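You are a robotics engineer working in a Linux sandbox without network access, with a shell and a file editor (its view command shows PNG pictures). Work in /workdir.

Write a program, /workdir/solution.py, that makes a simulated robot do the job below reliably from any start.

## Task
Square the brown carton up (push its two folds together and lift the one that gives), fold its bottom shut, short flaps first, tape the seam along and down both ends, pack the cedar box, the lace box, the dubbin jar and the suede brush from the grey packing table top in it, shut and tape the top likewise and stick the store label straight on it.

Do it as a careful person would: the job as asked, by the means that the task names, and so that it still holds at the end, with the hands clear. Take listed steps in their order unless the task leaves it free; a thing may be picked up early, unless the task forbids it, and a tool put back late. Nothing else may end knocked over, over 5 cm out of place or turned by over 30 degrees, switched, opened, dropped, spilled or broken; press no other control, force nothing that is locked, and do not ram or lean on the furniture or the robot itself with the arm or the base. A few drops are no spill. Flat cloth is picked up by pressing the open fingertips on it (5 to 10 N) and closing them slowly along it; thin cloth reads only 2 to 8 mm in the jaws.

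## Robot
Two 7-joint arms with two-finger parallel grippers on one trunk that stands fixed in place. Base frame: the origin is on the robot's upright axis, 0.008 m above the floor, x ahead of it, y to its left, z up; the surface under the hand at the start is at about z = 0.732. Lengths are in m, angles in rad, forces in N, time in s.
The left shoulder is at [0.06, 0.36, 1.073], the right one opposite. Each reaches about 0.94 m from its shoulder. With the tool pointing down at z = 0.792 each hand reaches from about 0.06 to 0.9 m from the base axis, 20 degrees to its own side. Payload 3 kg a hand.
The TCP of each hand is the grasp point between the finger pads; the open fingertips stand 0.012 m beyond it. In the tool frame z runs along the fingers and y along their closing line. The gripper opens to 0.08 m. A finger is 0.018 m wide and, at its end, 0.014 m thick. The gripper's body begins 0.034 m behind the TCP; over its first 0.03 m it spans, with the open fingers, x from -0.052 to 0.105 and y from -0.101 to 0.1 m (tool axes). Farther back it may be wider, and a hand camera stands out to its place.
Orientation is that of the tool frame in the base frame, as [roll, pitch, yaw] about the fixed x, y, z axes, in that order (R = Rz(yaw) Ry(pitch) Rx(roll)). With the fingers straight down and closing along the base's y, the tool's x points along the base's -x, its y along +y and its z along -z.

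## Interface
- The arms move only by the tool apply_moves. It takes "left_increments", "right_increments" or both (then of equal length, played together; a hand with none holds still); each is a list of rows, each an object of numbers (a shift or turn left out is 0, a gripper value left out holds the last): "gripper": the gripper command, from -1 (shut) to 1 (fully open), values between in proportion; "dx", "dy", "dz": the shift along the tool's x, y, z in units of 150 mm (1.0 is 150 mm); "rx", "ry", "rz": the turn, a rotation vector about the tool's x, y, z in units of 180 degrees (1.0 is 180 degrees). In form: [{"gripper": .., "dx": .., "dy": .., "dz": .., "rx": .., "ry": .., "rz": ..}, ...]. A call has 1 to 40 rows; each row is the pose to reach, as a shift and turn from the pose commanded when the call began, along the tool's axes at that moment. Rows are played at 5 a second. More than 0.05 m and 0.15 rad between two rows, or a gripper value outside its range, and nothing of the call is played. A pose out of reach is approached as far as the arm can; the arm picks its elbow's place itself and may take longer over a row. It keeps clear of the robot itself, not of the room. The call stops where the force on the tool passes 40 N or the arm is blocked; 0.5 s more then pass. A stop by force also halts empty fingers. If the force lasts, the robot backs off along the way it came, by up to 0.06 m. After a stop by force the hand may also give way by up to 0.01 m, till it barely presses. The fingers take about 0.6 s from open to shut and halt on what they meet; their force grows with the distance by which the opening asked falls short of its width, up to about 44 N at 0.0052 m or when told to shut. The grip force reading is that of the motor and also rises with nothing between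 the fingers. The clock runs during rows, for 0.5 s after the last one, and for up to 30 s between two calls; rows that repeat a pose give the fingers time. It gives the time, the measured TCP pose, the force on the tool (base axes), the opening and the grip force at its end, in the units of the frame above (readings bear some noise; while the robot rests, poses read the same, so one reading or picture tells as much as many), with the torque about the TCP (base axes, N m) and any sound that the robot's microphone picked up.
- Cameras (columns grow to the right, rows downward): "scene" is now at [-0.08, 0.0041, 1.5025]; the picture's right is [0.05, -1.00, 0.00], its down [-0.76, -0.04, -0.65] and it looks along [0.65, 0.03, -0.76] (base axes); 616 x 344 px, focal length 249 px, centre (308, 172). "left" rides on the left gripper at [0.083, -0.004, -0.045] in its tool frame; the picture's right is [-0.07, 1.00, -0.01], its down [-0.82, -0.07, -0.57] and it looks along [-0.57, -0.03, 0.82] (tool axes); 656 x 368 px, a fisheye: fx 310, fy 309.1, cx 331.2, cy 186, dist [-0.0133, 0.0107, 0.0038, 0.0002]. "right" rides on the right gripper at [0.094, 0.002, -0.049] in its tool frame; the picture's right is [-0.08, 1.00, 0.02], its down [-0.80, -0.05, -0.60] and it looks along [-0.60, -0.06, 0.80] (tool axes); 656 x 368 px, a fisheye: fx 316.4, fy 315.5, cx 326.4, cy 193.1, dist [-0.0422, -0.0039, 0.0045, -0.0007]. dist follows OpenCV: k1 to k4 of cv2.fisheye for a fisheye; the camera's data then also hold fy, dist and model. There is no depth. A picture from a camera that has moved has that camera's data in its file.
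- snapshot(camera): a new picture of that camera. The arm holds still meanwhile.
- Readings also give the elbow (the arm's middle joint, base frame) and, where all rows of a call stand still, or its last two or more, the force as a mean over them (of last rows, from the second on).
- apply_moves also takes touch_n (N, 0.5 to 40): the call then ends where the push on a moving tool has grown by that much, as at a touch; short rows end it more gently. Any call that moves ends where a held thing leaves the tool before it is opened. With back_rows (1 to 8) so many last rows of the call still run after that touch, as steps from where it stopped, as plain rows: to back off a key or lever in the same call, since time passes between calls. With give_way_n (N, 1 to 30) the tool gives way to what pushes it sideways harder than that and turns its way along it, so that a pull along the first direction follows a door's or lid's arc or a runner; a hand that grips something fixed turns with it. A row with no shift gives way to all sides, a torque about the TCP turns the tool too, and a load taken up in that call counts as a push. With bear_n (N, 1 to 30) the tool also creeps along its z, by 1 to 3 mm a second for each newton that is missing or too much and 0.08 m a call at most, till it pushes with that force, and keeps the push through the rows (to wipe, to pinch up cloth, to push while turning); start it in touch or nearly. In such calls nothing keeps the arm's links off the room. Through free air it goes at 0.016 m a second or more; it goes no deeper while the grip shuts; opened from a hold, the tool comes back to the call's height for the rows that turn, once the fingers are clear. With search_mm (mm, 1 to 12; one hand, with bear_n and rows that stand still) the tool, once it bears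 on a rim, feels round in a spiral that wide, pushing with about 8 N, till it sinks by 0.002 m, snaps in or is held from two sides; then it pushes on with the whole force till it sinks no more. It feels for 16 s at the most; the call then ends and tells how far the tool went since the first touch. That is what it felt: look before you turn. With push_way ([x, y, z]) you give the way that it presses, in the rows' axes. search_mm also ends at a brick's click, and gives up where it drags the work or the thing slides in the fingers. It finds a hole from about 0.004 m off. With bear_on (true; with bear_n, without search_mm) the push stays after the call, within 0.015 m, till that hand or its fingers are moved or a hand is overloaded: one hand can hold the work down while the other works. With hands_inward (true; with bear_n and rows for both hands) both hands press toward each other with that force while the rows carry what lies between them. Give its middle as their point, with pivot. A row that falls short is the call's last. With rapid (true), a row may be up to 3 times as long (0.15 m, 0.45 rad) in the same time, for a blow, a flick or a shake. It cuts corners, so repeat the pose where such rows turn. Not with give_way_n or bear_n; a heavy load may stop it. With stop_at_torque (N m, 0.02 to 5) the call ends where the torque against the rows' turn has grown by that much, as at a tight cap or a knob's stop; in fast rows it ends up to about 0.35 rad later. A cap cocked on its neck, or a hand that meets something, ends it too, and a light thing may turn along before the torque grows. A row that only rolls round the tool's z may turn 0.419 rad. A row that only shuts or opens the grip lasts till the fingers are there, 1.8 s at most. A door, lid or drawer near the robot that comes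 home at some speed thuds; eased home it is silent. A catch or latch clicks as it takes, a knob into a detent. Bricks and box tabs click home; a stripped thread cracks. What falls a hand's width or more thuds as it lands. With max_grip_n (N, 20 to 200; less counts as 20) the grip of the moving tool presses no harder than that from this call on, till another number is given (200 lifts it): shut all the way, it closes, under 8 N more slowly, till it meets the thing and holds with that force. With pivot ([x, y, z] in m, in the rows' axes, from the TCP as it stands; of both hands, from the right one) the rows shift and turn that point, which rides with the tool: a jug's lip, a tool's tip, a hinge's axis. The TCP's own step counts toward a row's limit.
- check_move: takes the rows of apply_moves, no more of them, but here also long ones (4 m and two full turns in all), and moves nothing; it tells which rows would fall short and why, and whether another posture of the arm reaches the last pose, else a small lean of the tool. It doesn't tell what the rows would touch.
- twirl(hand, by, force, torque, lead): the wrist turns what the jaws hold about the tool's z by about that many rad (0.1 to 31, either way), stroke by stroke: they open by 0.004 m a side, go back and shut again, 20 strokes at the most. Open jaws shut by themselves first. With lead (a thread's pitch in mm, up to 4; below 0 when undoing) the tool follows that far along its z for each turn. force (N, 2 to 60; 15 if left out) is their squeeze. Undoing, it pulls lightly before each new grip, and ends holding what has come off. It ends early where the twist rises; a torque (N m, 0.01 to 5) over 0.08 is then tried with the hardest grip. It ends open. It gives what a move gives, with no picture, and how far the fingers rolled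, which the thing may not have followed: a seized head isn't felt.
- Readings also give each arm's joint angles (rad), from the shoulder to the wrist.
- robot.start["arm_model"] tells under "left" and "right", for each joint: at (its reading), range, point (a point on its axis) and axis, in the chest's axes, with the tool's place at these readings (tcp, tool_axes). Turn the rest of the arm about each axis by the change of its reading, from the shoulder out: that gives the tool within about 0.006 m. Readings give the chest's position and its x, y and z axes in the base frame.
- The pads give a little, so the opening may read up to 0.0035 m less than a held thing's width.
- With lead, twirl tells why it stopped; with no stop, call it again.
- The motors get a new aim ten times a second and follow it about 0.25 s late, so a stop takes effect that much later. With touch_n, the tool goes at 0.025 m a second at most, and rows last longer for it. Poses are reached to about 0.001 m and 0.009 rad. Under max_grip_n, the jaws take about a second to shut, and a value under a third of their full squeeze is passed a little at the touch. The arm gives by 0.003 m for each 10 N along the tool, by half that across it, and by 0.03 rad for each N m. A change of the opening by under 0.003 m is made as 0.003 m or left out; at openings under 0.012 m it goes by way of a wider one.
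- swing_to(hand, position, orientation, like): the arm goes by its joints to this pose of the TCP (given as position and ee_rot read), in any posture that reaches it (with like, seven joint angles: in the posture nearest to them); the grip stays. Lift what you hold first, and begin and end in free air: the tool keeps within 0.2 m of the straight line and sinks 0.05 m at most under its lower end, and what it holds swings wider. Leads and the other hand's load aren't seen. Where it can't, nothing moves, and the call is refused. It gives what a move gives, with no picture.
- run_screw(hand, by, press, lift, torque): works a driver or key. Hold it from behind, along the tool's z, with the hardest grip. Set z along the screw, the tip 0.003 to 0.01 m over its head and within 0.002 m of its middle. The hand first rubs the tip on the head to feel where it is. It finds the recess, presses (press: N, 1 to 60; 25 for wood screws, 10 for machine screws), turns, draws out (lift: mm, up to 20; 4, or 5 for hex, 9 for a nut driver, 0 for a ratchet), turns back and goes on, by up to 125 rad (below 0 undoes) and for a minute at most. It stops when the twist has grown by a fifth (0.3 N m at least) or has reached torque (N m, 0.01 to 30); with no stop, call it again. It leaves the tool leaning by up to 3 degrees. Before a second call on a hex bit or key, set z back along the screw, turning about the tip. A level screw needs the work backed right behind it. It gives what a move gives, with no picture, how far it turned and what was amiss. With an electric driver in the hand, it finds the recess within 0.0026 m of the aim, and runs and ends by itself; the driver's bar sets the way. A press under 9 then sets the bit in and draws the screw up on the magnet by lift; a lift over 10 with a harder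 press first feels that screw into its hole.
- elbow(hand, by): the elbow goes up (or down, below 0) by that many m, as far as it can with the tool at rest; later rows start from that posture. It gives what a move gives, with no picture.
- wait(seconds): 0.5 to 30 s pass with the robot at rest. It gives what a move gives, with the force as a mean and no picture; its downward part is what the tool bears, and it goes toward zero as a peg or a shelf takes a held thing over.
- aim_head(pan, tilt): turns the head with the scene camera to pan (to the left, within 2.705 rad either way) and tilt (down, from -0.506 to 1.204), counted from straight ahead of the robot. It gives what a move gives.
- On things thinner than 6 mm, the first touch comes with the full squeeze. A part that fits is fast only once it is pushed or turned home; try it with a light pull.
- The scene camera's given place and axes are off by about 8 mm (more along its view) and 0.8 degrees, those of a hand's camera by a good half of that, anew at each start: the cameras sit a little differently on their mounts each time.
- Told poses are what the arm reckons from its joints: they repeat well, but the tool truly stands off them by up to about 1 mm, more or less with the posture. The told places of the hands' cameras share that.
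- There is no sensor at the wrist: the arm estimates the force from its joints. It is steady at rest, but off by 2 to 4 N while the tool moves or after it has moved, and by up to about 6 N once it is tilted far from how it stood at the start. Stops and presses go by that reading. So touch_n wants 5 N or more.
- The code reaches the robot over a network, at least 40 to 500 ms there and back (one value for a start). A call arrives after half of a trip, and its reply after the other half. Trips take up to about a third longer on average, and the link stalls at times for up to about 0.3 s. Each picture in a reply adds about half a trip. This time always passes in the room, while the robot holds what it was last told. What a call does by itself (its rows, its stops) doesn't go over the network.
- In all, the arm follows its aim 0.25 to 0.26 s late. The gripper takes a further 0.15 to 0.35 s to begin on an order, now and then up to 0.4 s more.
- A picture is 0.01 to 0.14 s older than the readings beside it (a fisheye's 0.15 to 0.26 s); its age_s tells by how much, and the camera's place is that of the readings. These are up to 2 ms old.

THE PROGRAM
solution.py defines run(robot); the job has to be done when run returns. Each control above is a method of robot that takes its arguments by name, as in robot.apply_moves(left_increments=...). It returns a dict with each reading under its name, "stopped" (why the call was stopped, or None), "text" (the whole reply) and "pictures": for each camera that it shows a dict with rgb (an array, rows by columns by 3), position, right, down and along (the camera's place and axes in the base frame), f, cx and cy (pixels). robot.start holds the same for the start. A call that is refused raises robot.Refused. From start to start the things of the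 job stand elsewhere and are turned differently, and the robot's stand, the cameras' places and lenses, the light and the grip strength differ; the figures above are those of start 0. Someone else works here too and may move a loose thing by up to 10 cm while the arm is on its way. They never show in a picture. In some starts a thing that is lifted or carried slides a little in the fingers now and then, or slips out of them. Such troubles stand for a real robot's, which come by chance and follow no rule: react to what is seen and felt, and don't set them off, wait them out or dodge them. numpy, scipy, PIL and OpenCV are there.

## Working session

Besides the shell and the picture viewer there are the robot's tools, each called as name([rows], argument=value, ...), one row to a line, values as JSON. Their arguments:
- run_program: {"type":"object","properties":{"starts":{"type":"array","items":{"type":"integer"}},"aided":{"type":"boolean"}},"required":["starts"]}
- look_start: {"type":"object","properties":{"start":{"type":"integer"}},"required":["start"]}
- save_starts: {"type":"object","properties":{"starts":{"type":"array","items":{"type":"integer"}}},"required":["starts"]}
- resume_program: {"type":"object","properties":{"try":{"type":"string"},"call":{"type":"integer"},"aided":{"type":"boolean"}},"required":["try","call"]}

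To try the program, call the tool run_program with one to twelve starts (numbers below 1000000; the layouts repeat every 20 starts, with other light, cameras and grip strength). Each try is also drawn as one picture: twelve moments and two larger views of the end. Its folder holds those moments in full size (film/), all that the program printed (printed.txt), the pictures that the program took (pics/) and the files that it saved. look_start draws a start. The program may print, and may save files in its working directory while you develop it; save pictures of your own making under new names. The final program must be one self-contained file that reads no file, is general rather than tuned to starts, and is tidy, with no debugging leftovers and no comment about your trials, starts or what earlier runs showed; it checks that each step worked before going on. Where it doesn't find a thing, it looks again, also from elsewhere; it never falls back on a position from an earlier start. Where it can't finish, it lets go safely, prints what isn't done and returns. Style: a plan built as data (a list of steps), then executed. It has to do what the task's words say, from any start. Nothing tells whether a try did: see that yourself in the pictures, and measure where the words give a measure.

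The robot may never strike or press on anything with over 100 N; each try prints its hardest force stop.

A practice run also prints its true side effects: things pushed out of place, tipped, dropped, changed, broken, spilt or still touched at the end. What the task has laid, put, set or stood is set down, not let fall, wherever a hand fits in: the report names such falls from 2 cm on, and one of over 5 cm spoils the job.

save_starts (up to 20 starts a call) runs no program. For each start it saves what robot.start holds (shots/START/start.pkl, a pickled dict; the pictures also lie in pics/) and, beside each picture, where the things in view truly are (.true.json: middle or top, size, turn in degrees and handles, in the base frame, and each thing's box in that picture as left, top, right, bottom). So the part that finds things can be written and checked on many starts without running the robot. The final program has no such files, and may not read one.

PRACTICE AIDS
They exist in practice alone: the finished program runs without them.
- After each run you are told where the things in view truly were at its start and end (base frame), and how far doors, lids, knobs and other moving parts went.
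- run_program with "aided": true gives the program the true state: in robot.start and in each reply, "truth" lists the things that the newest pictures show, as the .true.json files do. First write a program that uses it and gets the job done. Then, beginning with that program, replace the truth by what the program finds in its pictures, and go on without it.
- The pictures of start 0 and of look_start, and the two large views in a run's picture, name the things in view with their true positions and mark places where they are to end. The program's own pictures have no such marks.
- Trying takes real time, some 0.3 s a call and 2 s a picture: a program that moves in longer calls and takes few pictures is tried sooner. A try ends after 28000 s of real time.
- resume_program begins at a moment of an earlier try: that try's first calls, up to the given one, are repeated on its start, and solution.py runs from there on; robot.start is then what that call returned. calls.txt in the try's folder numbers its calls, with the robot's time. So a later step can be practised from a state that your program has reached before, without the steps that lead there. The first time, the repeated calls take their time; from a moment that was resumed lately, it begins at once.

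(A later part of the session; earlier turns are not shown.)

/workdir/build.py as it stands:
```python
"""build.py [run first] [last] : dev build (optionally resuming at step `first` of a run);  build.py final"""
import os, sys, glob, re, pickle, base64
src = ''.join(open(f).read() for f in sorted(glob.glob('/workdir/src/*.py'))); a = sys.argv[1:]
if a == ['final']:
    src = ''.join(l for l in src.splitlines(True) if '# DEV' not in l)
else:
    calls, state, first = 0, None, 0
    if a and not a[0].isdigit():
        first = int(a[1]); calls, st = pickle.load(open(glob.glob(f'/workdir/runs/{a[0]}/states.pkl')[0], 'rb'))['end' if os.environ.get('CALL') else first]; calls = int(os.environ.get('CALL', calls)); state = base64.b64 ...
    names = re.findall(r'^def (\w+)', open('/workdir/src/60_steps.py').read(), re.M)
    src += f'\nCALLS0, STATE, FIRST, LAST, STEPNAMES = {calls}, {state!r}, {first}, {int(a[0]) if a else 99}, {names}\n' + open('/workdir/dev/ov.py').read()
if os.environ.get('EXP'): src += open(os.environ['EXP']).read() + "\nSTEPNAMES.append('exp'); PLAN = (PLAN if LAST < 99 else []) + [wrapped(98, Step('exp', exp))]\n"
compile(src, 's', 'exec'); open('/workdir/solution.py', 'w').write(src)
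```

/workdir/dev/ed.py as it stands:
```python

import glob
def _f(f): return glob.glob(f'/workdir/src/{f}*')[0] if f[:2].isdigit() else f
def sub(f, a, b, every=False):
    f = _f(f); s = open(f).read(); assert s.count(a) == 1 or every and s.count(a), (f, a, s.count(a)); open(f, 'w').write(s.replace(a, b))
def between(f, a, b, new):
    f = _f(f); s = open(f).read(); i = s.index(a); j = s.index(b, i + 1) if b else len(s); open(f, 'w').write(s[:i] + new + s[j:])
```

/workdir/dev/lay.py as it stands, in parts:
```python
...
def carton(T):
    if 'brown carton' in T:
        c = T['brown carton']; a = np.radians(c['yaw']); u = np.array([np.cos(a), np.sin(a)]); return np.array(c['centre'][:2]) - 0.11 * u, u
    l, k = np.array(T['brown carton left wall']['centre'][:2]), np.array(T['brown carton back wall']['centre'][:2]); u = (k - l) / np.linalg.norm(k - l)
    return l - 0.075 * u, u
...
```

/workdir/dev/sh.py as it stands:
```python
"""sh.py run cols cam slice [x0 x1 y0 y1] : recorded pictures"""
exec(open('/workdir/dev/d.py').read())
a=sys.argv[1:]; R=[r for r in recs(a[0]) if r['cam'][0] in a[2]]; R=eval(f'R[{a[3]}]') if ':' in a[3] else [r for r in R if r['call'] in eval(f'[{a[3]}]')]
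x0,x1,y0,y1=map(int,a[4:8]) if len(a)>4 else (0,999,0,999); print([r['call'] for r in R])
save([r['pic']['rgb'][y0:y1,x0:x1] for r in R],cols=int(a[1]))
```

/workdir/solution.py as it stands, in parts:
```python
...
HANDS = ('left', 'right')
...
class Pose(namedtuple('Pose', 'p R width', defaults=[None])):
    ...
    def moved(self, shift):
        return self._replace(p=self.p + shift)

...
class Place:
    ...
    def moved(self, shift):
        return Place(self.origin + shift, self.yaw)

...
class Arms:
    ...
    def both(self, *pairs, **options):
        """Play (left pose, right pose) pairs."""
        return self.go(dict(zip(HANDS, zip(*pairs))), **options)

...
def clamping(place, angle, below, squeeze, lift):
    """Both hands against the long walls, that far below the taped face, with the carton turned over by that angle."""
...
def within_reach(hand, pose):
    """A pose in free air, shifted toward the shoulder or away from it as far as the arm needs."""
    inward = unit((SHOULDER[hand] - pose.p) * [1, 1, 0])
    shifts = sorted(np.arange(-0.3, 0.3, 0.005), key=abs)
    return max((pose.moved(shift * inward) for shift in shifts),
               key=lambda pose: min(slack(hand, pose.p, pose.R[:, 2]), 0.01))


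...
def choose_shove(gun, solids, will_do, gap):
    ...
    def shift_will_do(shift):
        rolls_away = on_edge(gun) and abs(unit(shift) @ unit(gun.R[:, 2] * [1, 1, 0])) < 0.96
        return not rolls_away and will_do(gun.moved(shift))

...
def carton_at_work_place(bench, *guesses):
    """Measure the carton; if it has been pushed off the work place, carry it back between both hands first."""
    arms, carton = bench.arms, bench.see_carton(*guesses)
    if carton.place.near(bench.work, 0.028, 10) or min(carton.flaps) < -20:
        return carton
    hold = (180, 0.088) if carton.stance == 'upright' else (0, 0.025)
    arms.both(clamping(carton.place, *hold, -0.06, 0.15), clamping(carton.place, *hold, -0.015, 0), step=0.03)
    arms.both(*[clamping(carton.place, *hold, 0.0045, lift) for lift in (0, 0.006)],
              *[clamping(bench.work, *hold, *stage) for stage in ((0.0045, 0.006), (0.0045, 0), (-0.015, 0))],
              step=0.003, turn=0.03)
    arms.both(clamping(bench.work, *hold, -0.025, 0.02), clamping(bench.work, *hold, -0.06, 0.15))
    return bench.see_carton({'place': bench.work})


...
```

```bash
cd /workdir && grep -E '^(DROP|FALLEN|REMEDY|CARTON)' runs/118_start163/log.txt | sed 's/array//g; s/np.float64//g' | cut -c1-100 | tail -14; grep -m1 -B7 -A5 '^FAIL Blocked' runs/118_start162/log.txt | sed 's/array//g; s/np.float64//g; s/out of reach, approached as far as the arm can//' | cut -c1-230; python3 dev/sh.py 118_start111 2 right -2:
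```

```text
FALLEN (([ 0.65 , -0.107,  0.774]), 28, ([-0.  , -0.01,  1.  ])) [[0.65, -0.107, 0.774], 27.0, 0, 32
CARTON on flaps [0.443 0.161] -0.5 86.0 [53 90 52 90] agr 0.73 0.48 | true [0.443 0.161 0.871] yaw -
CARTON on flaps [0.499 0.181] 10.0 87.2 [64 90 63 90] agr 0.76 | true [0.499 0.179 0.871] yaw 9.0 ti
DROP 3 0.02
CARTON on flaps [0.492 0.268] 49.3 86.5 [54 90 52 90] agr 0.11 0.11 0.84 0.81 | true [0.493 0.268 0.
FALLEN None [[0.638, 0.062, 0.794], -136.0, 90, 370]
FALLEN (([0.637, 0.059, 0.798]), -138, ([ 0.38, -0.92,  0.05])) [[0.638, 0.062, 0.794], -136.0, 90, 
REMEDY carry_gun ('right', (0.19))
CARTON on flaps [0.492 0.268] 49.5 86.6 [53 90 52 90] agr 0.86 0.70 | true [0.493 0.268 0.871] yaw 4
FALLEN (([ 0.648, -0.121,  0.774]), 43, ([ 0., -0.,  1.])) [[0.647, -0.121, 0.774], 41.0, 0, 414]
REMEDY swing_gun (-1, 35)
CARTON on flaps [0.492 0.268] 49.2 86.3 [53 90 52 90] agr 0.85 0.69 | true [0.493 0.268 0.871] yaw 4
FALLEN (([ 0.647, -0.098,  0.774]), 25, ([ 0.  , -0.03,  1.  ])) [[0.647, -0.099, 0.774], 24.0, 0, 4
CARTON on flaps [0.493 0.268] 49.2 86.3 [53 90 52 90] agr 0.86 0.71 | true [0.493 0.268 0.871] yaw 4
HANG 76 toward camera; distance 0.064 grip 37.2
  #294 t565 L1992 l [0.38 0.47 1.15] F[ 0 -1 -1] w79.5 r* [ 0.389 -0.263  0.811] F[ 1  2 -5] w21.8 J4:0.14 
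  #295 t567 L1981 l [0.38 0.47 1.15] F[-1 -2 -1] w79.5 r* [ 0.386 -0.264  0.794] F[ 2  2 -5] w21.8 J4:0.13 stopped in row 7 (right hand): the force on the tool changed by as much as was asked; the commanded pose now lies on the ro
  #296 t569 L1982 l [0.38 0.47 1.15] F[-1 -1 -1] w79.5 r* [ 0.387 -0.264  0.793] F[ 0  2 -1] w54.8 J4:0.14 
  #297 t572 L1983 l [0.38 0.47 1.15] F[-1 -1  0] w79.5 r* [ 0.378 -0.274  0.852] F[1 3 0] w54.8 
  #298 t573 L1984 l [0.38 0.47 1.15] F[-1 -1  0] w79.5 r* [ 0.396 -0.272  0.936] F[ 2  1 -2] w54.8 J5:-0.01  right hand : row 3 (row 3: joint 5, 6 at its end (1 is at the shoulder); short by 0.008 m and 0.0 rad)
  #299 t574 L1984 l [0.38 0.47 1.15] F[-1 -1  0] w79.5 r* [ 0.396 -0.272  0.936] F[ 1  1 -2] w54.8 J5:-0.01  right hand : row 1 (row 1: joint 5, 6 at its end (1 is at the shoulder); short by 0.04 m and 0.017 rad)
FAIL Blocked('out of reach') [2550, 2068, 1993, 1984, 1511, 367]
  #303 t575 L2552 l [0.38 0.47 1.15] F[-1 -1  0] w79.5 r* [ 0.396 -0.272  0.936] F[ 1  1 -2] w54.8 J5:-0.01  right hand : row 1 (row 1: joint 5, 6 at its end (1 is at the shoulder); short by 0.01 m and 0.0 rad)
  #304 t576 L2552 l [0.38 0.47 1.15] F[-1 -1  0] w79.5 r* [ 0.396 -0.272  0.936] F[ 1  1 -2] w54.8 J5:-0.01  right hand : row 1 (row 1: joint 5, 6 at its end (1 is at the shoulder); short by 0.02 m and 0.0 rad)
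  #305 t578 L2552 l* [0.38 0.47 1.19] F[-1 -1 -2] w79.5 r [ 0.396 -0.272  0.936] F[ 1  1 -2] w54.8 J5:-0.01 
  #306 t578 L2552 l [0.38 0.47 1.19] F[-1 -1 -2] w79.5 r* [ 0.396 -0.272  0.936] F[ 1  1 -2] w54.8 J5:-0.01  right hand : row 1 (row 1: joint 5, 6 at its end (1 is at the shoulder); short by 0.027 m and 0.0 rad)
  #307 t580 L2552 l [0.38 0.47 1.19] F[-1 -1 -2] w79.5 r* [ 0.396 -0.272  0.936] F[ 1  1 -2] w79.9 J5:-0.01  right hand : row 1 (row 1: joint 5, 6 at its end (1 is at the shoulder); short by 0.016 m and 0.122 rad)
[214, 218]
```

View /tmp/a.png

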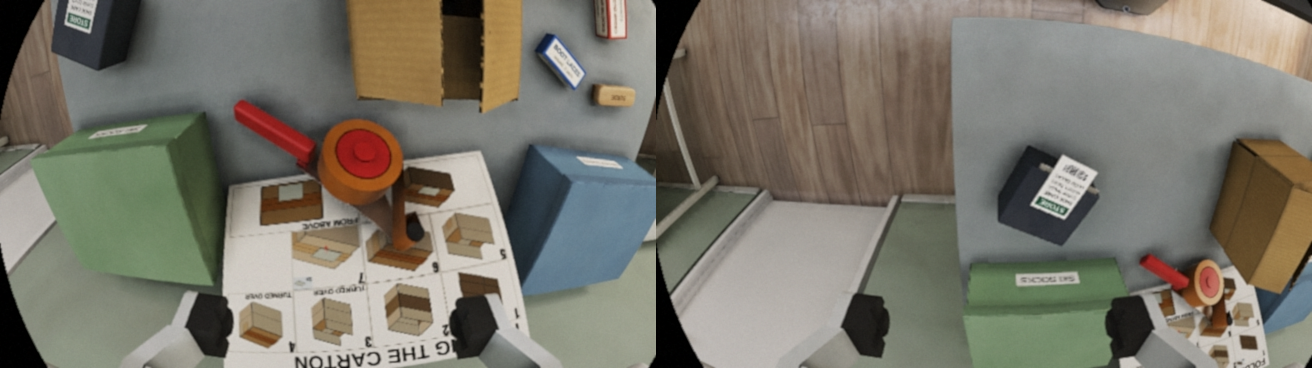

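```bash
cd /workdir && cat > /tmp/e.py <<'EOF'
exec(open('dev/ed.py').read())
sub('52', "        return not rolls_away and will_do(gun.moved(shift))", "        return (gap < 0 or not rolls_away) and will_do(gun.moved(shift))")
sub('60', """    arms.both(clamping(carton.place, *hold, -0.06, 0.15), clamping(carton.place, *hold, -0.015, 0), step=0.03)
""", """    above = [within_reach(hand, pose) for hand, pose in zip(HANDS, clamping(carton.place, *hold, -0.06, 0.15))]
    arms.both(above, clamping(carton.place, *hold, -0.015, 0), step=0.03)
""")
EOF
python3 /tmp/e.py; python3 dev/wrap.py; python3 build.py final; python3 dev/lint.py; grep -n -E "DEV|log\(|hang\(|\.info" solution.py; awk 'length>120' solution.py; wc -l solution.py
```

```text
long fit_outline 46
tail "d.')\n" False
639:    'edge': lambda u, w, light: ramp(sum(ndimage.gaussian_gradient_magnitude(x, 2) for x in (u, w, np.log(light))),
2140:        colours = np.log(np.median([sample(channel, pixels) for channel in cv2.split(view.rgb)], axis=2))
2430 solution.py
```

```bash
cd /workdir && cp solution.py dev/solution_119.py && rm -rf src_119 && cp -r src src_119
```

```text
(no output)
```

run_program(starts=[164,165,166,167,168,169,170,171,172,173,174,175])

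```text
start 164: the program ran to its end; ended at 822 s after 395 calls; force stops 0; side effects: none; picture: runs/119_start164/film.png
truly, at the start (base frame, m): brown carton middle [0.541, 0.052, 0.745], turned -94.0 degrees; cedar box middle [0.622, 0.439, 0.762], turned -30.0 degrees; brown carton inside top [0.496, 0.055, 0.822], turned -94.0 degrees; lace box middle [0.639, 0.25, 0.757], turned 108.0 degrees; dubbin jar middle [0.483, 0.305, 0.766], turned 76.0 degrees; suede brush middle [0.473, 0.403, 0.76], turned 45.0 degrees; store label middle [0.486, -0.475, 0.819], turned -104.0 degrees; brown carton back bottom flap middle [0.441, -0.091, 0.755], turned to 0.0 degrees (shut 90.0, open 0.0); brown carton back wall middle [0.529, -0.098, 0.755], turned to 178.0 degrees (shut 90.0, open 0.0); brown carton front bottom flap middle [0.452, 0.059, 0.745], turned to 0.0 degrees (shut 90.0, open 0.0); brown carton back top flap middle [0.618, -0.105, 0.755], turned to 0.0 degrees (shut 90.0, open 0.0); brown carton left bottom flap middle [0.459, 0.093, 0.752], turned to 0.0 degrees (shut 90.0, open 0.0); brown carton left wall middle [0.544, 0.087, 0.752], turned to 2.0 degrees (shut 90.0, open 0.0); brown carton front top flap middle [0.629, 0.045, 0.745], turned to 0.0 degrees (shut 90.0, open 0.0); brown carton left top flap middle [0.628, 0.08, 0.752], turned to 0.0 degrees (shut 90.0, open 0.0); red tape gun middle [0.549, -0.292, 0.773], turned 2.0 degrees
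truly, at the end (base frame, m): brown carton middle [0.557, -0.033, 0.796], turned 178.0 degrees; cedar box middle [0.622, 0.439, 0.762], turned -30.0 degrees; lace box middle [0.706, 0.303, 0.757], turned 115.0 degrees; dubbin jar middle [0.483, 0.305, 0.766], turned 76.0 degrees; suede brush middle [0.5, 0.05, 0.767], turned 89.0 degrees; store label middle [0.486, -0.475, 0.819], turned -104.0 degrees; label feeder middle [0.523, -0.484, 0.781], turned -104.0 degrees
truly, parts that move: brown carton back bottom flap turns from 90 (shut) to 0 (open) degrees: 0 at the start, -1.8 to 90.3 on the way, 90.2 at the end; brown carton back wall turns from 90 (shut) to 0 (open) degrees: 178 at the start, 52.6 to 178 on the way, 92.5 at the end; brown carton front bottom flap turns from 90 (shut) to 0 (open) degrees: 0 at the start, -2.4 to 90.3 on the way, 90.2 at the end; brown carton back top flap turns from 90 (shut) to 0 (open) degrees: 0 at the start, -49.3 to 1.1 on the way, -49.3 at the end; brown carton left bottom flap turns from 90 (shut) to 0 (open) degrees: 0 at the start, 0 to 98.6 on the way, 89.9 at the end; brown carton left wall turns from 90 (shut) to 0 (open) degrees: 2 at the start, 2 to 127.4 on the way, 87.5 at the end; brown carton front top flap turns from 90 (shut) to 0 (open) degrees: 0 at the start, -48.7 to 7.5 on the way, -48.7 at the end; brown carton left top flap turns from 90 (shut) to 0 (open) degrees: 0 at the start, 0 to 0 on the way, 0 at the end
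Trying to pack the suede brush: the suede brush is not seen in the carton
Trying to pack the suede brush: the suede brush is nowhere to be seen
Trying to pack the suede brush: the suede brush is nowhere to be seen
Trying to pack the suede brush: the suede brush is nowhere to be seen
Trying to pack the suede brush: the suede brush is nowhere to be seen
Trying to pack the suede brush: the suede brush is nowhere to be seen
Not done: pack the suede brush; pack the cedar box; pack the lace box; pack the dubbin jar; fold the short top flaps; fold the long top flaps; tape the top; lay the label on; press the label down; take the hands away

start 165: the program ran to its end; ended at 784 s after 453 calls; force stops 0; side effects: kit brush on the floor; kit brush was dropped, not set down; suede brush was let fall 73 cm into its place; picture: runs/119_start165/film.png
truly, at the start (base frame, m): brown carton middle [0.548, -0.058, 0.749], turned -100.0 degrees; cedar box middle [0.643, 0.218, 0.766], turned -43.0 degrees; brown carton inside top [0.504, -0.051, 0.826], turned -100.0 degrees; lace box middle [0.763, 0.099, 0.761], turned 171.0 degrees; dubbin jar middle [0.72, -0.095, 0.77], turned 149.0 degrees; suede brush middle [0.448, 0.3, 0.764], turned 90.0 degrees; store label middle [0.446, -0.568, 0.823], turned -100.0 degrees; brown carton back wall middle [0.522, -0.206, 0.758], turned to 178.0 degrees (shut 90.0, open 0.0); brown carton back top flap middle [0.61, -0.221, 0.758], turned to 0.0 degrees (shut 90.0, open 0.0); brown carton back bottom flap middle [0.435, -0.191, 0.758], turned to 0.0 degrees (shut 90.0, open 0.0); red tape gun middle [0.501, -0.417, 0.777], turned 13.0 degrees; brown carton front top flap middle [0.635, -0.073, 0.749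], turned to 0.0 degrees (shut 90.0, open 0.0); brown carton left wall middle [0.553, -0.023, 0.756], turned to 2.0 degrees (shut 90.0, open 0.0); brown carton left top flap middle [0.637, -0.038, 0.756], turned to 0.0 degrees (shut 90.0, open 0.0); brown carton front bottom flap middle [0.46, -0.043, 0.749], turned to 0.0 degrees (shut 90.0, open 0.0); brown carton left bottom flap middle [0.47, -0.009, 0.756], turned to 0.0 degrees (shut 90.0, open 0.0)
truly, at the end (base frame, m): brown carton middle [0.549, 0.004, 0.8], turned -175.0 degrees; cedar box middle [0.633, 0.327, 0.766], turned -69.0 degrees; lace box middle [0.752, 0.185, 0.761], turned -159.0 degrees; dubbin jar middle [0.768, 0.286, 0.77], turned 150.0 degrees; suede brush middle [0.181, 0.374, 0.026], turned -174.0 degrees; store label middle [0.446, -0.568, 0.823], turned -100.0 degrees; label feeder middle [0.483, -0.575, 0.785], turned -100.0 degrees; red tape gun middle [0.502, -0.416, 0.777], turned 14.0 degrees; brown carton back top flap middle [0.526, 0.186, 0.875], turned to -49.4 degrees (shut 90.0, open 0.0)
truly, parts that move: brown carton back wall turns from 90 (shut) to 0 (open) degrees: 178 at the start, 52.8 to 178 on the way, 92.5 at the end; brown carton back top flap turns from 90 (shut) to 0 (open) degrees: 0 at the start, -49.4 to 1.3 on the way, -49.4 at the end; brown carton back bottom flap turns from 90 (shut) to 0 (open) degrees: 0 at the start, -1.8 to 90.3 on the way, 90.2 at the end; brown carton front top flap turns from 90 (shut) to 0 (open) degrees: 0 at the start, -49.8 to 6.6 on the way, -49.8 at the end; brown carton left wall turns from 90 (shut) to 0 (open) degrees: 2 at the start, 2 to 127.2 on the way, 87.5 at the end; brown carton left top flap turns from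 90 (shut) to 0 (open) degrees: 0 at the start, 0 to 0 on the way, 0 at the end; brown carton front bottom flap turns from 90 (shut) to 0 (open) degrees: 0 at the start, -2.3 to 90.3 on the way, 90.2 at the end; brown carton left bottom flap turns from 90 (shut) to 0 (open) degrees: 0 at the start, 0 to 97.5 on the way, 89.9 at the end
Trying to pack the suede brush: the suede brush is not seen in the carton
Trying to pack the suede brush: the suede brush is nowhere to be seen
Trying to pack the suede brush: the suede brush is nowhere to be seen
Trying to pack the suede brush: the suede brush is nowhere to be seen
Trying to pack the suede brush: the suede brush is nowhere to be seen
Trying to pack the suede brush: the suede brush is nowhere to be seen
Not done: pack the suede brush; pack the cedar box; pack the lace box; pack the dubbin jar; fold the short top flaps; fold the long top flaps; tape the top; lay the label on; press the label down; take the hands away

start 166: the program ran to its end; ended at 1076 s after 553 calls; force stops 1, the hardest at 40 N; side effects: none; picture: runs/119_start166/film.png
truly, at the start (base frame, m): brown carton middle [0.548, 0.188, 0.738], turned -57.0 degrees; cedar box middle [0.695, 0.505, 0.754], turned 167.0 degrees; brown carton inside top [0.511, 0.163, 0.815], turned -57.0 degrees; lace box middle [0.595, 0.402, 0.749], turned -108.0 degrees; dubbin jar middle [0.546, 0.496, 0.758], turned -147.0 degrees; suede brush middle [0.726, 0.333, 0.752], turned -126.0 degrees; store label middle [0.635, -0.396, 0.811], turned -46.0 degrees; brown carton back bottom flap middle [0.556, 0.013, 0.747], turned to 0.1 degrees (shut 90.0, open 0.0); brown carton back wall middle [0.63, 0.062, 0.747], turned to 178.0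 degrees (shut 90.0, open 0.0); brown carton left bottom flap middle [0.458, 0.17, 0.745], turned to 0.0 degrees (shut 90.0, open 0.0); brown carton left wall middle [0.529, 0.217, 0.745], turned to 2.0 degrees (shut 90.0, open 0.0); brown carton front bottom flap middle [0.474, 0.139, 0.738], turned to 0.0 degrees (shut 90.0, open 0.0); red tape gun middle [0.696, -0.149, 0.765], turned -33.0 degrees; brown carton back top flap middle [0.704, 0.111, 0.747], turned to 0.0 degrees (shut 90.0, open 0.0); brown carton left top flap middle [0.6, 0.263, 0.745], turned to 0.0 degrees (shut 90.0, open 0.0); brown carton front top flap middle [0.622, 0.236, 0.738], turned to 0.0 degrees (shut 90.0, open 0.0)
truly, at the end (base frame, m): brown carton middle [0.543, 0.054, 0.788], turned -175.0 degrees; cedar box middle [0.54, 0.134, 0.757], turned 96.0 degrees; dubbin jar middle [0.539, 0.135, 0.798], turned -137.0 degrees; store label middle [0.635, -0.396, 0.811], turned -46.0 degrees; brown carton back top flap middle [0.526, 0.178, 0.864], turned to 48.5 degrees (shut 90.0, open 0.0)
truly, parts that move: brown carton back bottom flap turns from 90 (shut) to 0 (open) degrees: 0.1 at the start, -2 to 90.3 on the way, 90 at the end; brown carton back wall turns from 90 (shut) to 0 (open) degrees: 178 at the start, 53.1 to 178 on the way, 92.5 at the end; brown carton left bottom flap turns from 90 (shut) to 0 (open) degrees: 0 at the start, 0 to 98.9 on the way, 89.7 at the end; brown carton left wall turns from 90 (shut) to 0 (open) degrees: 2 at the start, 2 to 126.9 on the way, 87.5 at the end; brown carton front bottom flap turns from 90 (shut) to 0 (open) degrees: 0 at the start, -2.5 to 90.3 on the way, 90 at the end; brown carton back top flap turns from 90 (shut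) to 0 (open) degrees: 0 at the start, -49.6 to 90.3 on the way, 48.5 at the end; brown carton left top flap turns from 90 (shut) to 0 (open) degrees: 0 at the start, 0 to 97.4 on the way, 88.7 at the end; brown carton front top flap turns from 90 (shut) to 0 (open) degrees: 0 at the start, -48.8 to 90.3 on the way, 49.2 at the end
Trying to pack the lace box: the left hand is empty
Trying to tape the top: the right hand is empty
Trying to tape the top: stopped in row 1 (right hand): the force on the tool passed its limit at 40 N (the readings are from after the stop); the commanded pose is now the measured one
Trying to tape the top: the fingers do not get hold of the tape gun
Trying to tape the top: the tape gun is nowhere to be seen
Trying to tape the top: the tape gun is nowhere to be seen
Trying to tape the top: the tape gun is nowhere to be seen
Not done: tape the top; lay the label on; press the label down; take the hands away

start 167: the program ran to its end; ended at 998 s after 521 calls; force stops 0; side effects: none; picture: runs/119_start167/film.png
truly, at the start (base frame, m): brown carton middle [0.619, 0.074, 0.738], turned -108.0 degrees; cedar box middle [0.618, 0.253, 0.754], turned -11.0 degrees; brown carton inside top [0.577, 0.088, 0.815], turned -108.0 degrees; lace box middle [0.812, 0.264, 0.749], turned 60.0 degrees; dubbin jar middle [0.523, 0.325, 0.758], turned -73.0 degrees; suede brush middle [0.61, 0.429, 0.752], turned 66.0 degrees; store label middle [0.693, -0.465, 0.811], turned -92.0 degrees; brown carton back wall middle [0.572, -0.069, 0.747], turned to 178.0 degrees (shut 90.0, open 0.0); brown carton back top flap middle [0.657, -0.096, 0.747], turned to 0.0 degrees (shut 90.0, open 0.0); brown carton left bottom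 flap middle [0.549, 0.134, 0.744], turned to 0.0 degrees (shut 90.0, open 0.0); brown carton back bottom flap middle [0.488, -0.041, 0.747], turned to 0.0 degrees (shut 90.0, open 0.0); red tape gun middle [0.63, -0.315, 0.765], turned 35.0 degrees; brown carton front bottom flap middle [0.535, 0.101, 0.738], turned to 0.0 degrees (shut 90.0, open 0.0); brown carton left wall middle [0.63, 0.107, 0.744], turned to 2.0 degrees (shut 90.0, open 0.0); brown carton front top flap middle [0.703, 0.046, 0.738], turned to 0.0 degrees (shut 90.0, open 0.0); brown carton left top flap middle [0.711, 0.081, 0.744], turned to 0.0 degrees (shut 90.0, open 0.0)
truly, at the end (base frame, m): brown carton middle [0.588, -0.038, 0.789], turned -178.0 degrees; store label middle [0.579, -0.001, 0.841], turned -87.0 degrees
truly, parts that move: brown carton back wall turns from 90 (shut) to 0 (open) degrees: 178 at the start, 52.6 to 178 on the way, 92.5 at the end; brown carton back top flap turns from 90 (shut) to 0 (open) degrees: 0 at the start, -48.9 to 90.3 on the way, 90.3 at the end; brown carton left bottom flap turns from 90 (shut) to 0 (open) degrees: 0 at the start, 0 to 97.2 on the way, 89.8 at the end; brown carton back bottom flap turns from 90 (shut) to 0 (open) degrees: 0 at the start, -2 to 90.3 on the way, 90.1 at the end; brown carton front bottom flap turns from 90 (shut) to 0 (open) degrees: 0 at the start, -2.4 to 90.3 on the way, 90 at the end; brown carton left wall turns from 90 (shut) to 0 (open) degrees: 2 at the start, 2 to 127.4 on the way, 87.5 at the end; brown carton front top flap turns from 90 (shut) to 0 (open) degrees: 0 at the start, -49.4 to 90.3 on the way, 90.3 at the end; brown carton left top flap turns from 90 (shut) to 0 (open) degrees: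 0 at the start, 0 to 97.4 on the way, 90 at the end
Trying to tape the top: the right hand is empty
The carton is packed, taped and labelled.

start 168: the program ran to its end; ended at 1137 s after 561 calls; force stops 0; side effects: store box socks lid was pushed out of place; picture: runs/119_start168/film.png
truly, at the start (base frame, m): brown carton middle [0.602, 0.133, 0.74], turned -74.0 degrees; cedar box middle [0.63, 0.483, 0.756], turned -44.0 degrees; brown carton inside top [0.559, 0.12, 0.817], turned -74.0 degrees; lace box middle [0.551, 0.3, 0.751], turned -3.0 degrees; dubbin jar middle [0.431, 0.359, 0.76], turned -13.0 degrees; suede brush middle [0.504, 0.526, 0.754], turned -8.0 degrees; store label middle [0.522, -0.356, 0.813], turned -101.0 degrees; brown carton back bottom flap middle [0.558, -0.036, 0.749], turned to 0.0 degrees (shut 90.0, open 0.0); red tape gun middle [0.572, -0.191, 0.767], turned -13.0 degrees; brown carton back wall middle [0.644, -0.011, 0.749], turned to 178.0 degrees (shut 90.0, open 0.0); brown carton front bottom flap middle [0.517, 0.108, 0.74], turned to 0.0 degrees (shut 90.0, open 0.0); brown carton left bottom flap middle [0.511, 0.143, 0.746], turned to 0.0 degrees (shut 90.0, open 0.0); brown carton back top flap middle [0.729, 0.014, 0.749], turned to 0.0 degrees (shut 90.0, open 0.0); brown carton left wall middle [0.592, 0.166, 0.746], turned to 2.0 degrees (shut 90.0, open 0.0); label feeder middle [0.56, -0.363, 0.776], turned -101.0 degrees; brown carton left top flap middle [0.674, 0.19, 0.746], turned to 0.0 degrees (shut 90.0, open 0.0)
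truly, at the end (base frame, m): brown carton middle [0.56, 0.036, 0.791], turned -174.0 degrees; store label middle [0.549, 0.075, 0.843], turned -83.0 degrees; label feeder middle [0.56, -0.363, 0.776], turned -101.0 degrees
truly, parts that move: brown carton back bottom flap turns from 90 (shut) to 0 (open) degrees: 0 at the start, -1.9 to 90.3 on the way, 90.1 at the end; brown carton back wall turns from 90 (shut) to 0 (open) degrees: 178 at the start, 52.4 to 178 on the way, 92.6 at the end; brown carton front bottom flap turns from 90 (shut) to 0 (open) degrees: 0 at the start, -2.4 to 90.3 on the way, 90 at the end; brown carton left bottom flap turns from 90 (shut) to 0 (open) degrees: 0 at the start, 0 to 97.9 on the way, 89.8 at the end; brown carton back top flap turns from 90 (shut) to 0 (open) degrees: 0 at the start, -49.3 to 90.3 on the way, 90.3 at the end; brown carton left wall turns from 90 (shut) to 0 (open) degrees: 2 at the start, 2 to 127.6 on the way, 87.4 at the end; brown carton left top flap turns from 90 (shut) to 0 (open) degrees: 0 at the start, 0 to 97.8 on the way, 90 at the end; brown carton right bottom flap turns from 90 (shut) to 0 (open) degrees: -0 at the start, -0 to 97.9 on the way, 89.8 at the end
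Trying to tape the bottom: the right hand is empty
Trying to tape the top: the right hand is empty
The carton is packed, taped and labelled.

start 169: the program ran to its end; ended at 863 s after 477 calls; force stops 0; side effects: none; picture: runs/119_start169/film.png
truly, at the start (base frame, m): brown carton middle [0.39, 0.039, 0.735], turned -78.0 degrees; cedar box middle [0.634, 0.083, 0.751], turned 39.0 degrees; brown carton inside top [0.346, 0.03, 0.812], turned -78.0 degrees; lace box middle [0.626, 0.29, 0.746], turned 1.0 degrees; dubbin jar middle [0.602, -0.054, 0.755], turned -179.0 degrees; suede brush middle [0.462, 0.365, 0.749], turned -175.0 degrees; store label middle [0.467, -0.526, 0.808], turned -121.0 degrees; brown carton back top flap middle [0.507, -0.09, 0.744], turned to 0.0 degrees (shut 90.0, open 0.0); brown carton back wall middle [0.42, -0.108, 0.744], turned to 178.0 degrees (shut 90.0, open 0.0); brown carton left top flap middle [0.466, 0.09, 0.741], turned to 0.0 degrees (shut 90.0, open 0.0); brown carton back bottom flap middle [0.333, -0.126, 0.744], turned to 0.0 degrees (shut 90.0, open 0.0); brown carton front top flap middle [0.477, 0.057, 0.735], turned to 0.0 degrees (shut 90.0, open 0.0); red tape gun middle [0.517, -0.351, 0.762], turned -29.0 degrees; brown carton left wall middle [0.383, 0.073, 0.741], turned to 2.0 degrees (shut 90.0, open 0.0); store box lid middle [0.867, 0.328, 0.86], turned -92.0 degrees; brown carton front bottom flap middle [0.303, 0.021, 0.735], turned to 0.0 degrees (shut 90.0, open 0.0)
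truly, at the end (base frame, m): brown carton middle [0.559, -0.016, 0.786], turned -178.0 degrees; store label middle [0.55, 0.024, 0.838], turned -88.0 degrees; label feeder middle [0.5, -0.545, 0.771], turned -121.0 degrees; red tape gun middle [0.516, -0.35, 0.762], turned -29.0 degrees
truly, parts that move: brown carton back top flap turns from 90 (shut) to 0 (open) degrees: 0 at the start, -49.7 to 90.3 on the way, 90.3 at the end; brown carton back wall turns from 90 (shut) to 0 (open) degrees: 178 at the start, 52.7 to 178 on the way, 92.5 at the end; brown carton left top flap turns from 90 (shut) to 0 (open) degrees: 0 at the start, 0 to 97.6 on the way, 90 at the end; brown carton back bottom flap turns from 90 (shut) to 0 (open) degrees: 0 at the start, -1.8 to 90.3 on the way, 90.1 at the end; brown carton front top flap turns from 90 (shut) to 0 (open) degrees: 0 at the start, -48.9 to 90.3 on the way, 90.3 at the end; brown carton left wall turns from 90 (shut) to 0 (open) degrees: 2 at the start, 2 to 127.3 on the way, 87.5 at the end; brown carton front bottom flap turns from 90 (shut) to 0 (open) degrees: 0 at the start, -2.3 to 90.3 on the way, 90 at the end; brown carton right bottom flap turns from 90 (shut) to 0 (open) degrees: -0 at the start, -0 to 96.6 on the way, 89.7 at the end
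The carton is packed, taped and labelled.

start 170: the program ran to its end; ended at 931 s after 492 calls; force stops 0; side effects: none; picture: runs/119_start170/film.png
truly, at the start (base frame, m): brown carton middle [0.682, -0.004, 0.743], turned -80.0 degrees; cedar box middle [0.776, 0.306, 0.759], turned 116.0 degrees; brown carton inside top [0.638, -0.012, 0.819], turned -80.0 degrees; lace box middle [0.758, 0.187, 0.754], turned 65.0 degrees; dubbin jar middle [0.613, 0.173, 0.763], turned 160.0 degrees; suede brush middle [0.601, 0.36, 0.757], turned -104.0 degrees; store label middle [0.572, -0.542, 0.816], turned -97.0 degrees; brown carton back bottom flap middle [0.621, -0.168, 0.752], turned to 0.0 degrees (shut 90.0, open 0.0); brown carton back wall middle [0.709, -0.152, 0.752], turned to 178.0 degrees (shut 90.0, open 0.0); brown carton back top flap middle [0.796, -0.136, 0.752], turned to 0.0 degrees (shut 90.0, open 0.0); brown carton front bottom flap middle [0.594, -0.02, 0.743], turned to 0.0 degrees (shut 90.0, open 0.0); brown carton left bottom flap middle [0.592, 0.015, 0.749], turned to 0.0 degrees (shut 90.0, open 0.0); red tape gun middle [0.681, -0.377, 0.77], turned -14.0 degrees; brown carton left wall middle [0.675, 0.03, 0.749], turned to 2.0 degrees (shut 90.0, open 0.0); brown carton front top flap middle [0.769, 0.011, 0.743], turned to 0.0 degrees (shut 90.0, open 0.0); brown carton left top flap middle [0.759, 0.045, 0.749], turned to 0.0 degrees (shut 90.0, open 0.0)
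truly, at the end (base frame, m): brown carton middle [0.579, -0.008, 0.793], turned -175.0 degrees; store label middle [0.568, 0.028, 0.846], turned -84.0 degrees; label feeder middle [0.609, -0.547, 0.778], turned -98.0 degrees
truly, parts that move: brown carton back bottom flap turns from 90 (shut) to 0 (open) degrees: 0 at the start, -2 to 90.3 on the way, 90.1 at the end; brown carton back wall turns from 90 (shut) to 0 (open) degrees: 178 at the start, 51.7 to 178 on the way, 92.5 at the end; brown carton back top flap turns from 90 (shut) to 0 (open) degrees: 0 at the start, -49.2 to 90.3 on the way, 90.3 at the end; brown carton front bottom flap turns from 90 (shut) to 0 (open) degrees: 0 at the start, -2.4 to 90.3 on the way, 90 at the end; brown carton left bottom flap turns from 90 (shut) to 0 (open) degrees: 0 at the start, 0 to 96.3 on the way, 89.8 at the end; brown carton left wall turns from 90 (shut) to 0 (open) degrees: 2 at the start, 2 to 128.3 on the way, 87.5 at the end; brown carton front top flap turns from 90 (shut) to 0 (open) degrees: 0 at the start, -48.6 to 90.3 on the way, 90.3 at the end; brown carton left top flap turns from 90 (shut) to 0 (open) degrees: 0 at the start, 0 to 97.6 on the way, 90 at the end
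The carton is packed, taped and labelled.

start 171: the program ran to its end; ended at 861 s after 444 calls; force stops 0; side effects: none; picture: runs/119_start171/film.png
truly, at the start (base frame, m): brown carton middle [0.45, 0.145, 0.746], turned -98.0 degrees; cedar box middle [0.512, 0.431, 0.762], turned -165.0 degrees; brown carton inside top [0.406, 0.151, 0.823], turned -98.0 degrees; lace box middle [0.611, 0.337, 0.757], turned 40.0 degrees; dubbin jar middle [0.468, 0.33, 0.767], turned -58.0 degrees; suede brush middle [0.721, 0.472, 0.76], turned -84.0 degrees; store label middle [0.523, -0.374, 0.819], turned -116.0 degrees; brown carton left bottom flap middle [0.371, 0.191, 0.753], turned to 0.0 degrees (shut 90.0, open 0.0); brown carton left wall middle [0.455, 0.18, 0.753], turned to 2.0 degrees (shut 90.0, open 0.0); brown carton back top flap middle [0.518, -0.016, 0.755], turned to 0.0 degrees (shut 90.0, open 0.0); brown carton front bottom flap middle [0.363, 0.157, 0.746], turned to 0.0 degrees (shut 90.0, open 0.0); brown carton left top flap middle [0.539, 0.168, 0.753], turned to 0.0 degrees (shut 90.0, open 0.0); brown carton back wall middle [0.43, -0.004, 0.755], turned to 178.0 degrees (shut 90.0, open 0.0); brown carton front top flap middle [0.538, 0.132, 0.746], turned to 0.0 degrees (shut 90.0, open 0.0); red tape gun middle [0.551, -0.207, 0.773], turned -17.0 degrees; brown carton back bottom flap middle [0.342, 0.009, 0.755], turned to 0.0 degrees (shut 90.0, open 0.0)
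truly, at the end (base frame, m): brown carton middle [0.566, 0.008, 0.797], turned -174.0 degrees; store label middle [0.556, 0.046, 0.849], turned -84.0 degrees; label feeder middle [0.557, -0.39, 0.782], turned -115.0 degrees
truly, parts that move: brown carton left bottom flap turns from 90 (shut) to 0 (open) degrees: 0 at the start, 0 to 98.9 on the way, 89.7 at the end; brown carton left wall turns from 90 (shut) to 0 (open) degrees: 2 at the start, 2 to 127.5 on the way, 87.5 at the end; brown carton back top flap turns from 90 (shut) to 0 (open) degrees: 0 at the start, -49.5 to 90.3 on the way, 90.3 at the end; brown carton front bottom flap turns from 90 (shut) to 0 (open) degrees: 0 at the start, -2.5 to 90.3 on the way, 90 at the end; brown carton left top flap turns from 90 (shut) to 0 (open) degrees: 0 at the start, 0 to 96.9 on the way, 90 at the end; brown carton back wall turns from 90 (shut) to 0 (open) degrees: 178 at the start, 52.5 to 178 on the way, 92.5 at the end; brown carton front top flap turns from 90 (shut) to 0 (open) degrees: 0 at the start, -49.2 to 90.3 on the way, 90.3 at the end; brown carton back bottom flap turns from 90 (shut) to 0 (open) degrees: 0 at the start, -2 to 90.3 on the way, 90.1 at the end
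The carton is packed, taped and labelled.

start 172: the program ran to its end; ended at 1027 s after 515 calls; force stops 0; side effects: none; picture: runs/119_start172/film.png
truly, at the start (base frame, m): cedar box middle [0.682, 0.476, 0.76], turned 164.0 degrees; brown carton inside top [0.675, 0.138, 0.82], turned -95.0 degrees; lace box middle [0.671, 0.33, 0.755], turned -168.0 degrees; dubbin jar middle [0.519, 0.325, 0.764], turned 5.0 degrees; suede brush middle [0.545, 0.449, 0.758], turned -54.0 degrees; store label middle [0.863, -0.385, 0.817], turned -73.0 degrees; brown carton back wall middle [0.707, -0.015, 0.753], turned to 178.0 degrees (shut 90.0, open 0.0); brown carton back bottom flap middle [0.619, -0.007, 0.753], turned to 0.0 degrees (shut 90.0, open 0.0); brown carton back top flap middle [0.796, -0.022, 0.753], turned to 0.0 degrees (shut 90.0, open 0.0); red tape gun middle [0.781, -0.235, 0.771], turned 31.0 degrees; brown carton front bottom flap middle [0.631, 0.142, 0.744], turned to 0.0 degrees (shut 90.0, open 0.0); brown carton left wall middle [0.722, 0.17, 0.75], turned to 2.0 degrees (shut 90.0, open 0.0); brown carton front top flap middle [0.808, 0.128, 0.744], turned to 0.0 degrees (shut 90.0, open 0.0); brown carton left bottom flap middle [0.638, 0.177, 0.75], turned to 0.0 degrees (shut 90.0, open 0.0); brown carton left top flap middle [0.807, 0.163, 0.75], turned to 0.0 degrees (shut 90.0, open 0.0); label feeder middle [0.899, -0.374, 0.779], turned -73.0 degrees
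truly, at the end (base frame, m): brown carton middle [0.621, -0.012, 0.794], turned -176.0 degrees; store label middle [0.612, 0.023, 0.847], turned -84.0 degrees
truly, parts that move: brown carton back wall turns from 90 (shut) to 0 (open) degrees: 178 at the start, 52.8 to 178 on the way, 92.5 at the end; brown carton back bottom flap turns from 90 (shut) to 0 (open) degrees: 0 at the start, -2.1 to 90.3 on the way, 90.2 at the end; brown carton back top flap turns from 90 (shut) to 0 (open) degrees: 0 at the start, -49.3 to 90.3 on the way, 90.3 at the end; brown carton front bottom flap turns from 90 (shut) to 0 (open) degrees: 0 at the start, -2.4 to 90.3 on the way, 90 at the end; brown carton left wall turns from 90 (shut) to 0 (open) degrees: 2 at the start, 2 to 127.2 on the way, 87.5 at the end; brown carton front top flap turns from 90 (shut) to 0 (open) degrees: 0 at the start, -49.8 to 90.3 on the way, 90.3 at the end; brown carton left bottom flap turns from 90 (shut) to 0 (open) degrees: 0 at the start, 0 to 97.1 on the way, 89.8 at the end; brown carton left top flap turns from 90 (shut) to 0 (open) degrees: 0 at the start, 0 to 97.5 on the way, 90 at the end
Trying to pack the suede brush: the left hand is empty
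Trying to pack the cedar box: the left hand is empty
The carton is packed, taped and labelled.

start 173: the program ran to its end; ended at 944 s after 465 calls; force stops 0; side effects: none; picture: runs/119_start173/film.png
truly, at the start (base frame, m): brown carton middle [0.45, 0.117, 0.746], turned -69.0 degrees; cedar box middle [0.621, 0.551, 0.763], turned -12.0 degrees; brown carton inside top [0.408, 0.101, 0.823], turned -69.0 degrees; lace box middle [0.605, 0.301, 0.758], turned 87.0 degrees; dubbin jar middle [0.514, 0.465, 0.767], turned 62.0 degrees; suede brush middle [0.454, 0.321, 0.761], turned 11.0 degrees; store label middle [0.644, -0.357, 0.82], turned -73.0 degrees; brown carton back wall middle [0.503, -0.023, 0.756], turned to 178.0 degrees (shut 90.0, open 0.0); brown carton back bottom flap middle [0.42, -0.055, 0.756], turned to 0.0 degrees (shut 90.0, open 0.0); brown carton back top flap middle [0.586, 0.008, 0.756], turned to 0.0 degrees (shut 90.0, open 0.0); red tape gun middle [0.512, -0.213, 0.774], turned 14.0 degrees; brown carton front bottom flap middle [0.367, 0.086, 0.746], turned to 0.0 degrees (shut 90.0, open 0.0); brown carton left wall middle [0.437, 0.15, 0.753], turned to 2.0 degrees (shut 90.0, open 0.0); brown carton left bottom flap middle [0.358, 0.12, 0.753], turned to 0.0 degrees (shut 90.0, open 0.0); brown carton front top flap middle [0.533, 0.148, 0.746], turned to 0.0 degrees (shut 90.0, open 0.0); brown carton left top flap middle [0.517, 0.18, 0.753], turned to 0.0 degrees (shut 90.0, open 0.0)
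truly, at the end (base frame, m): brown carton middle [0.546, 0.033, 0.797], turned -178.0 degrees; store label middle [0.538, 0.073, 0.85], turned -87.0 degrees
truly, parts that move: brown carton back wall turns from 90 (shut) to 0 (open) degrees: 178 at the start, 52.8 to 178 on the way, 92.5 at the end; brown carton back bottom flap turns from 90 (shut) to 0 (open) degrees: 0 at the start, -1.9 to 90.3 on the way, 90 at the end; brown carton back top flap turns from 90 (shut) to 0 (open) degrees: 0 at the start, -49.8 to 90.3 on the way, 90.3 at the end; brown carton front bottom flap turns from 90 (shut) to 0 (open) degrees: 0 at the start, -2.4 to 90.3 on the way, 90 at the end; brown carton left wall turns from 90 (shut) to 0 (open) degrees: 2 at the start, 2 to 127.2 on the way, 87.5 at the end; brown carton left bottom flap turns from 90 (shut) to 0 (open) degrees: 0 at the start, 0 to 96.6 on the way, 89.7 at the end; brown carton front top flap turns from 90 (shut) to 0 (open) degrees: 0 at the start, -48.6 to 90.3 on the way, 90.3 at the end; brown carton left top flap turns from 90 (shut) to 0 (open) degrees: 0 at the start, 0 to 98.4 on the way, 90 at the end
The carton is packed, taped and labelled.

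start 174: the program ran to its end; ended at 1273 s after 622 calls; force stops 0; side effects: none; picture: runs/119_start174/film.png
truly, at the start (base frame, m): brown carton middle [0.674, 0.004, 0.739], turned -76.0 degrees; cedar box middle [0.731, 0.35, 0.755], turned 171.0 degrees; brown carton inside top [0.631, -0.007, 0.815], turned -76.0 degrees; lace box middle [0.765, 0.243, 0.75], turned 123.0 degrees; dubbin jar middle [0.424, 0.099, 0.759], turned -125.0 degrees; suede brush middle [0.583, 0.23, 0.753], turned -171.0 degrees; store label middle [0.383, -0.528, 0.812], turned -118.0 degrees; red tape gun middle [0.55, -0.37, 0.766], turned -44.0 degrees; brown carton back bottom flap middle [0.624, -0.163, 0.748], turned to 0.0 degrees (shut 90.0, open 0.0); brown carton back wall middle [0.71, -0.142, 0.748], turned to 178.0 degrees (shut 90.0, open 0.0); brown carton front bottom flap middle [0.588, -0.018, 0.739], turned to 0.0 degrees (shut 90.0, open 0.0); brown carton left bottom flap middle [0.583, 0.017, 0.745], turned to 0.0 degrees (shut 90.0, open 0.0); label feeder middle [0.417, -0.546, 0.774], turned -118.0 degrees; brown carton back top flap middle [0.797, -0.12, 0.748], turned to 0.0 degrees (shut 90.0, open 0.0); brown carton left wall middle [0.666, 0.038, 0.745], turned to 2.0 degrees (shut 90.0, open 0.0); brown carton left top flap middle [0.748, 0.058, 0.745], turned to 0.0 degrees (shut 90.0, open 0.0)
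truly, at the end (base frame, m): brown carton middle [0.557, -0.006, 0.789], turned -178.0 degrees; store label middle [0.547, 0.035, 0.842], turned -88.0 degrees; label feeder middle [0.417, -0.546, 0.774], turned -118.0 degrees; red tape gun middle [0.549, -0.368, 0.766], turned -44.0 degrees
truly, parts that move: brown carton back bottom flap turns from 90 (shut) to 0 (open) degrees: 0 at the start, -2 to 90.3 on the way, 90 at the end; brown carton back wall turns from 90 (shut) to 0 (open) degrees: 178 at the start, 52.5 to 178 on the way, 92.5 at the end; brown carton front bottom flap turns from 90 (shut) to 0 (open) degrees: 0 at the start, -2.4 to 90.3 on the way, 90 at the end; brown carton left bottom flap turns from 90 (shut) to 0 (open) degrees: 0 at the start, 0 to 98.5 on the way, 89.7 at the end; brown carton back top flap turns from 90 (shut) to 0 (open) degrees: 0 at the start, -49.3 to 90.3 on the way, 90.2 at the end; brown carton left wall turns from 90 (shut) to 0 (open) degrees: 2 at the start, 2 to 127.5 on the way, 87.5 at the end; brown carton left top flap turns from 90 (shut) to 0 (open) degrees: 0 at the start, 0 to 97.5 on the way, 90 at the end; brown carton right bottom flap turns from 90 (shut) to 0 (open) degrees: -0 at the start, -0 to 96.7 on the way, 89.7 at the end
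Trying to pack the dubbin jar: the left hand is empty
Trying to tape the top: the right hand is empty
Trying to tape the top: out of reach
While freeing the right hand: out of reach
While freeing the right hand: out of reach
While freeing the right hand: out of reach
The carton is packed, taped and labelled.

start 175: the program ran to its end; ended at 888 s after 475 calls; force stops 0; side effects: none; picture: runs/119_start175/film.png
truly, at the start (base frame, m): brown carton middle [0.592, 0.039, 0.742], turned -52.0 degrees; cedar box middle [0.571, 0.498, 0.759], turned -10.0 degrees; brown carton inside top [0.557, 0.012, 0.819], turned -52.0 degrees; lace box middle [0.783, 0.421, 0.754], turned 18.0 degrees; dubbin jar middle [0.655, 0.27, 0.763], turned 43.0 degrees; suede brush middle [0.56, 0.288, 0.757], turned -93.0 degrees; store label middle [0.51, -0.435, 0.816], turned -95.0 degrees; brown carton back bottom flap middle [0.614, -0.134, 0.751], turned to 0.0 degrees (shut 90.0, open 0.0); brown carton back wall middle [0.684, -0.079, 0.751], turned to 178.0 degrees (shut 90.0, open 0.0); red tape gun middle [0.526, -0.265, 0.77], turned 5.0 degrees; brown carton front bottom flap middle [0.522, -0.015, 0.742], turned to 0.0 degrees (shut 90.0, open 0.0); brown carton left bottom flap middle [0.504, 0.015, 0.749], turned to 0.0 degrees (shut 90.0, open 0.0); brown carton left wall middle [0.571, 0.067, 0.749], turned to 2.0 degrees (shut 90.0, open 0.0); brown carton back top flap middle [0.754, -0.025, 0.751], turned to 0.0 degrees (shut 90.0, open 0.0); brown carton left top flap middle [0.638, 0.119, 0.749], turned to 0.0 degrees (shut 90.0, open 0.0); brown carton front top flap middle [0.662, 0.094, 0.742], turned to 0.0 degrees (shut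 90.0, open 0.0)
truly, at the end (base frame, m): brown carton middle [0.558, 0.005, 0.793], turned -178.0 degrees; store label middle [0.546, 0.045, 0.846], turned -87.0 degrees; label feeder middle [0.547, -0.439, 0.778], turned -95.0 degrees
truly, parts that move: brown carton back bottom flap turns from 90 (shut) to 0 (open) degrees: 0 at the start, -2 to 90.3 on the way, 90.1 at the end; brown carton back wall turns from 90 (shut) to 0 (open) degrees: 178 at the start, 52.7 to 178 on the way, 92.5 at the end; brown carton front bottom flap turns from 90 (shut) to 0 (open) degrees: 0 at the start, -2.3 to 90.3 on the way, 90 at the end; brown carton left bottom flap turns from 90 (shut) to 0 (open) degrees: 0 at the start, 0 to 97.6 on the way, 89.8 at the end; brown carton left wall turns from 90 (shut) to 0 (open) degrees: 2 at the start, 2 to 127.3 on the way, 87.5 at the end; brown carton back top flap turns from 90 (shut) to 0 (open) degrees: 0 at the start, -49.1 to 90.3 on the way, 90.2 at the end; brown carton left top flap turns from 90 (shut) to 0 (open) degrees: 0 at the start, 0 to 98.1 on the way, 90 at the end; brown carton front top flap turns from 90 (shut) to 0 (open) degrees: 0 at the start, -49.1 to 90.3 on the way, 90.3 at the end
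The carton is packed, taped and labelled.
```

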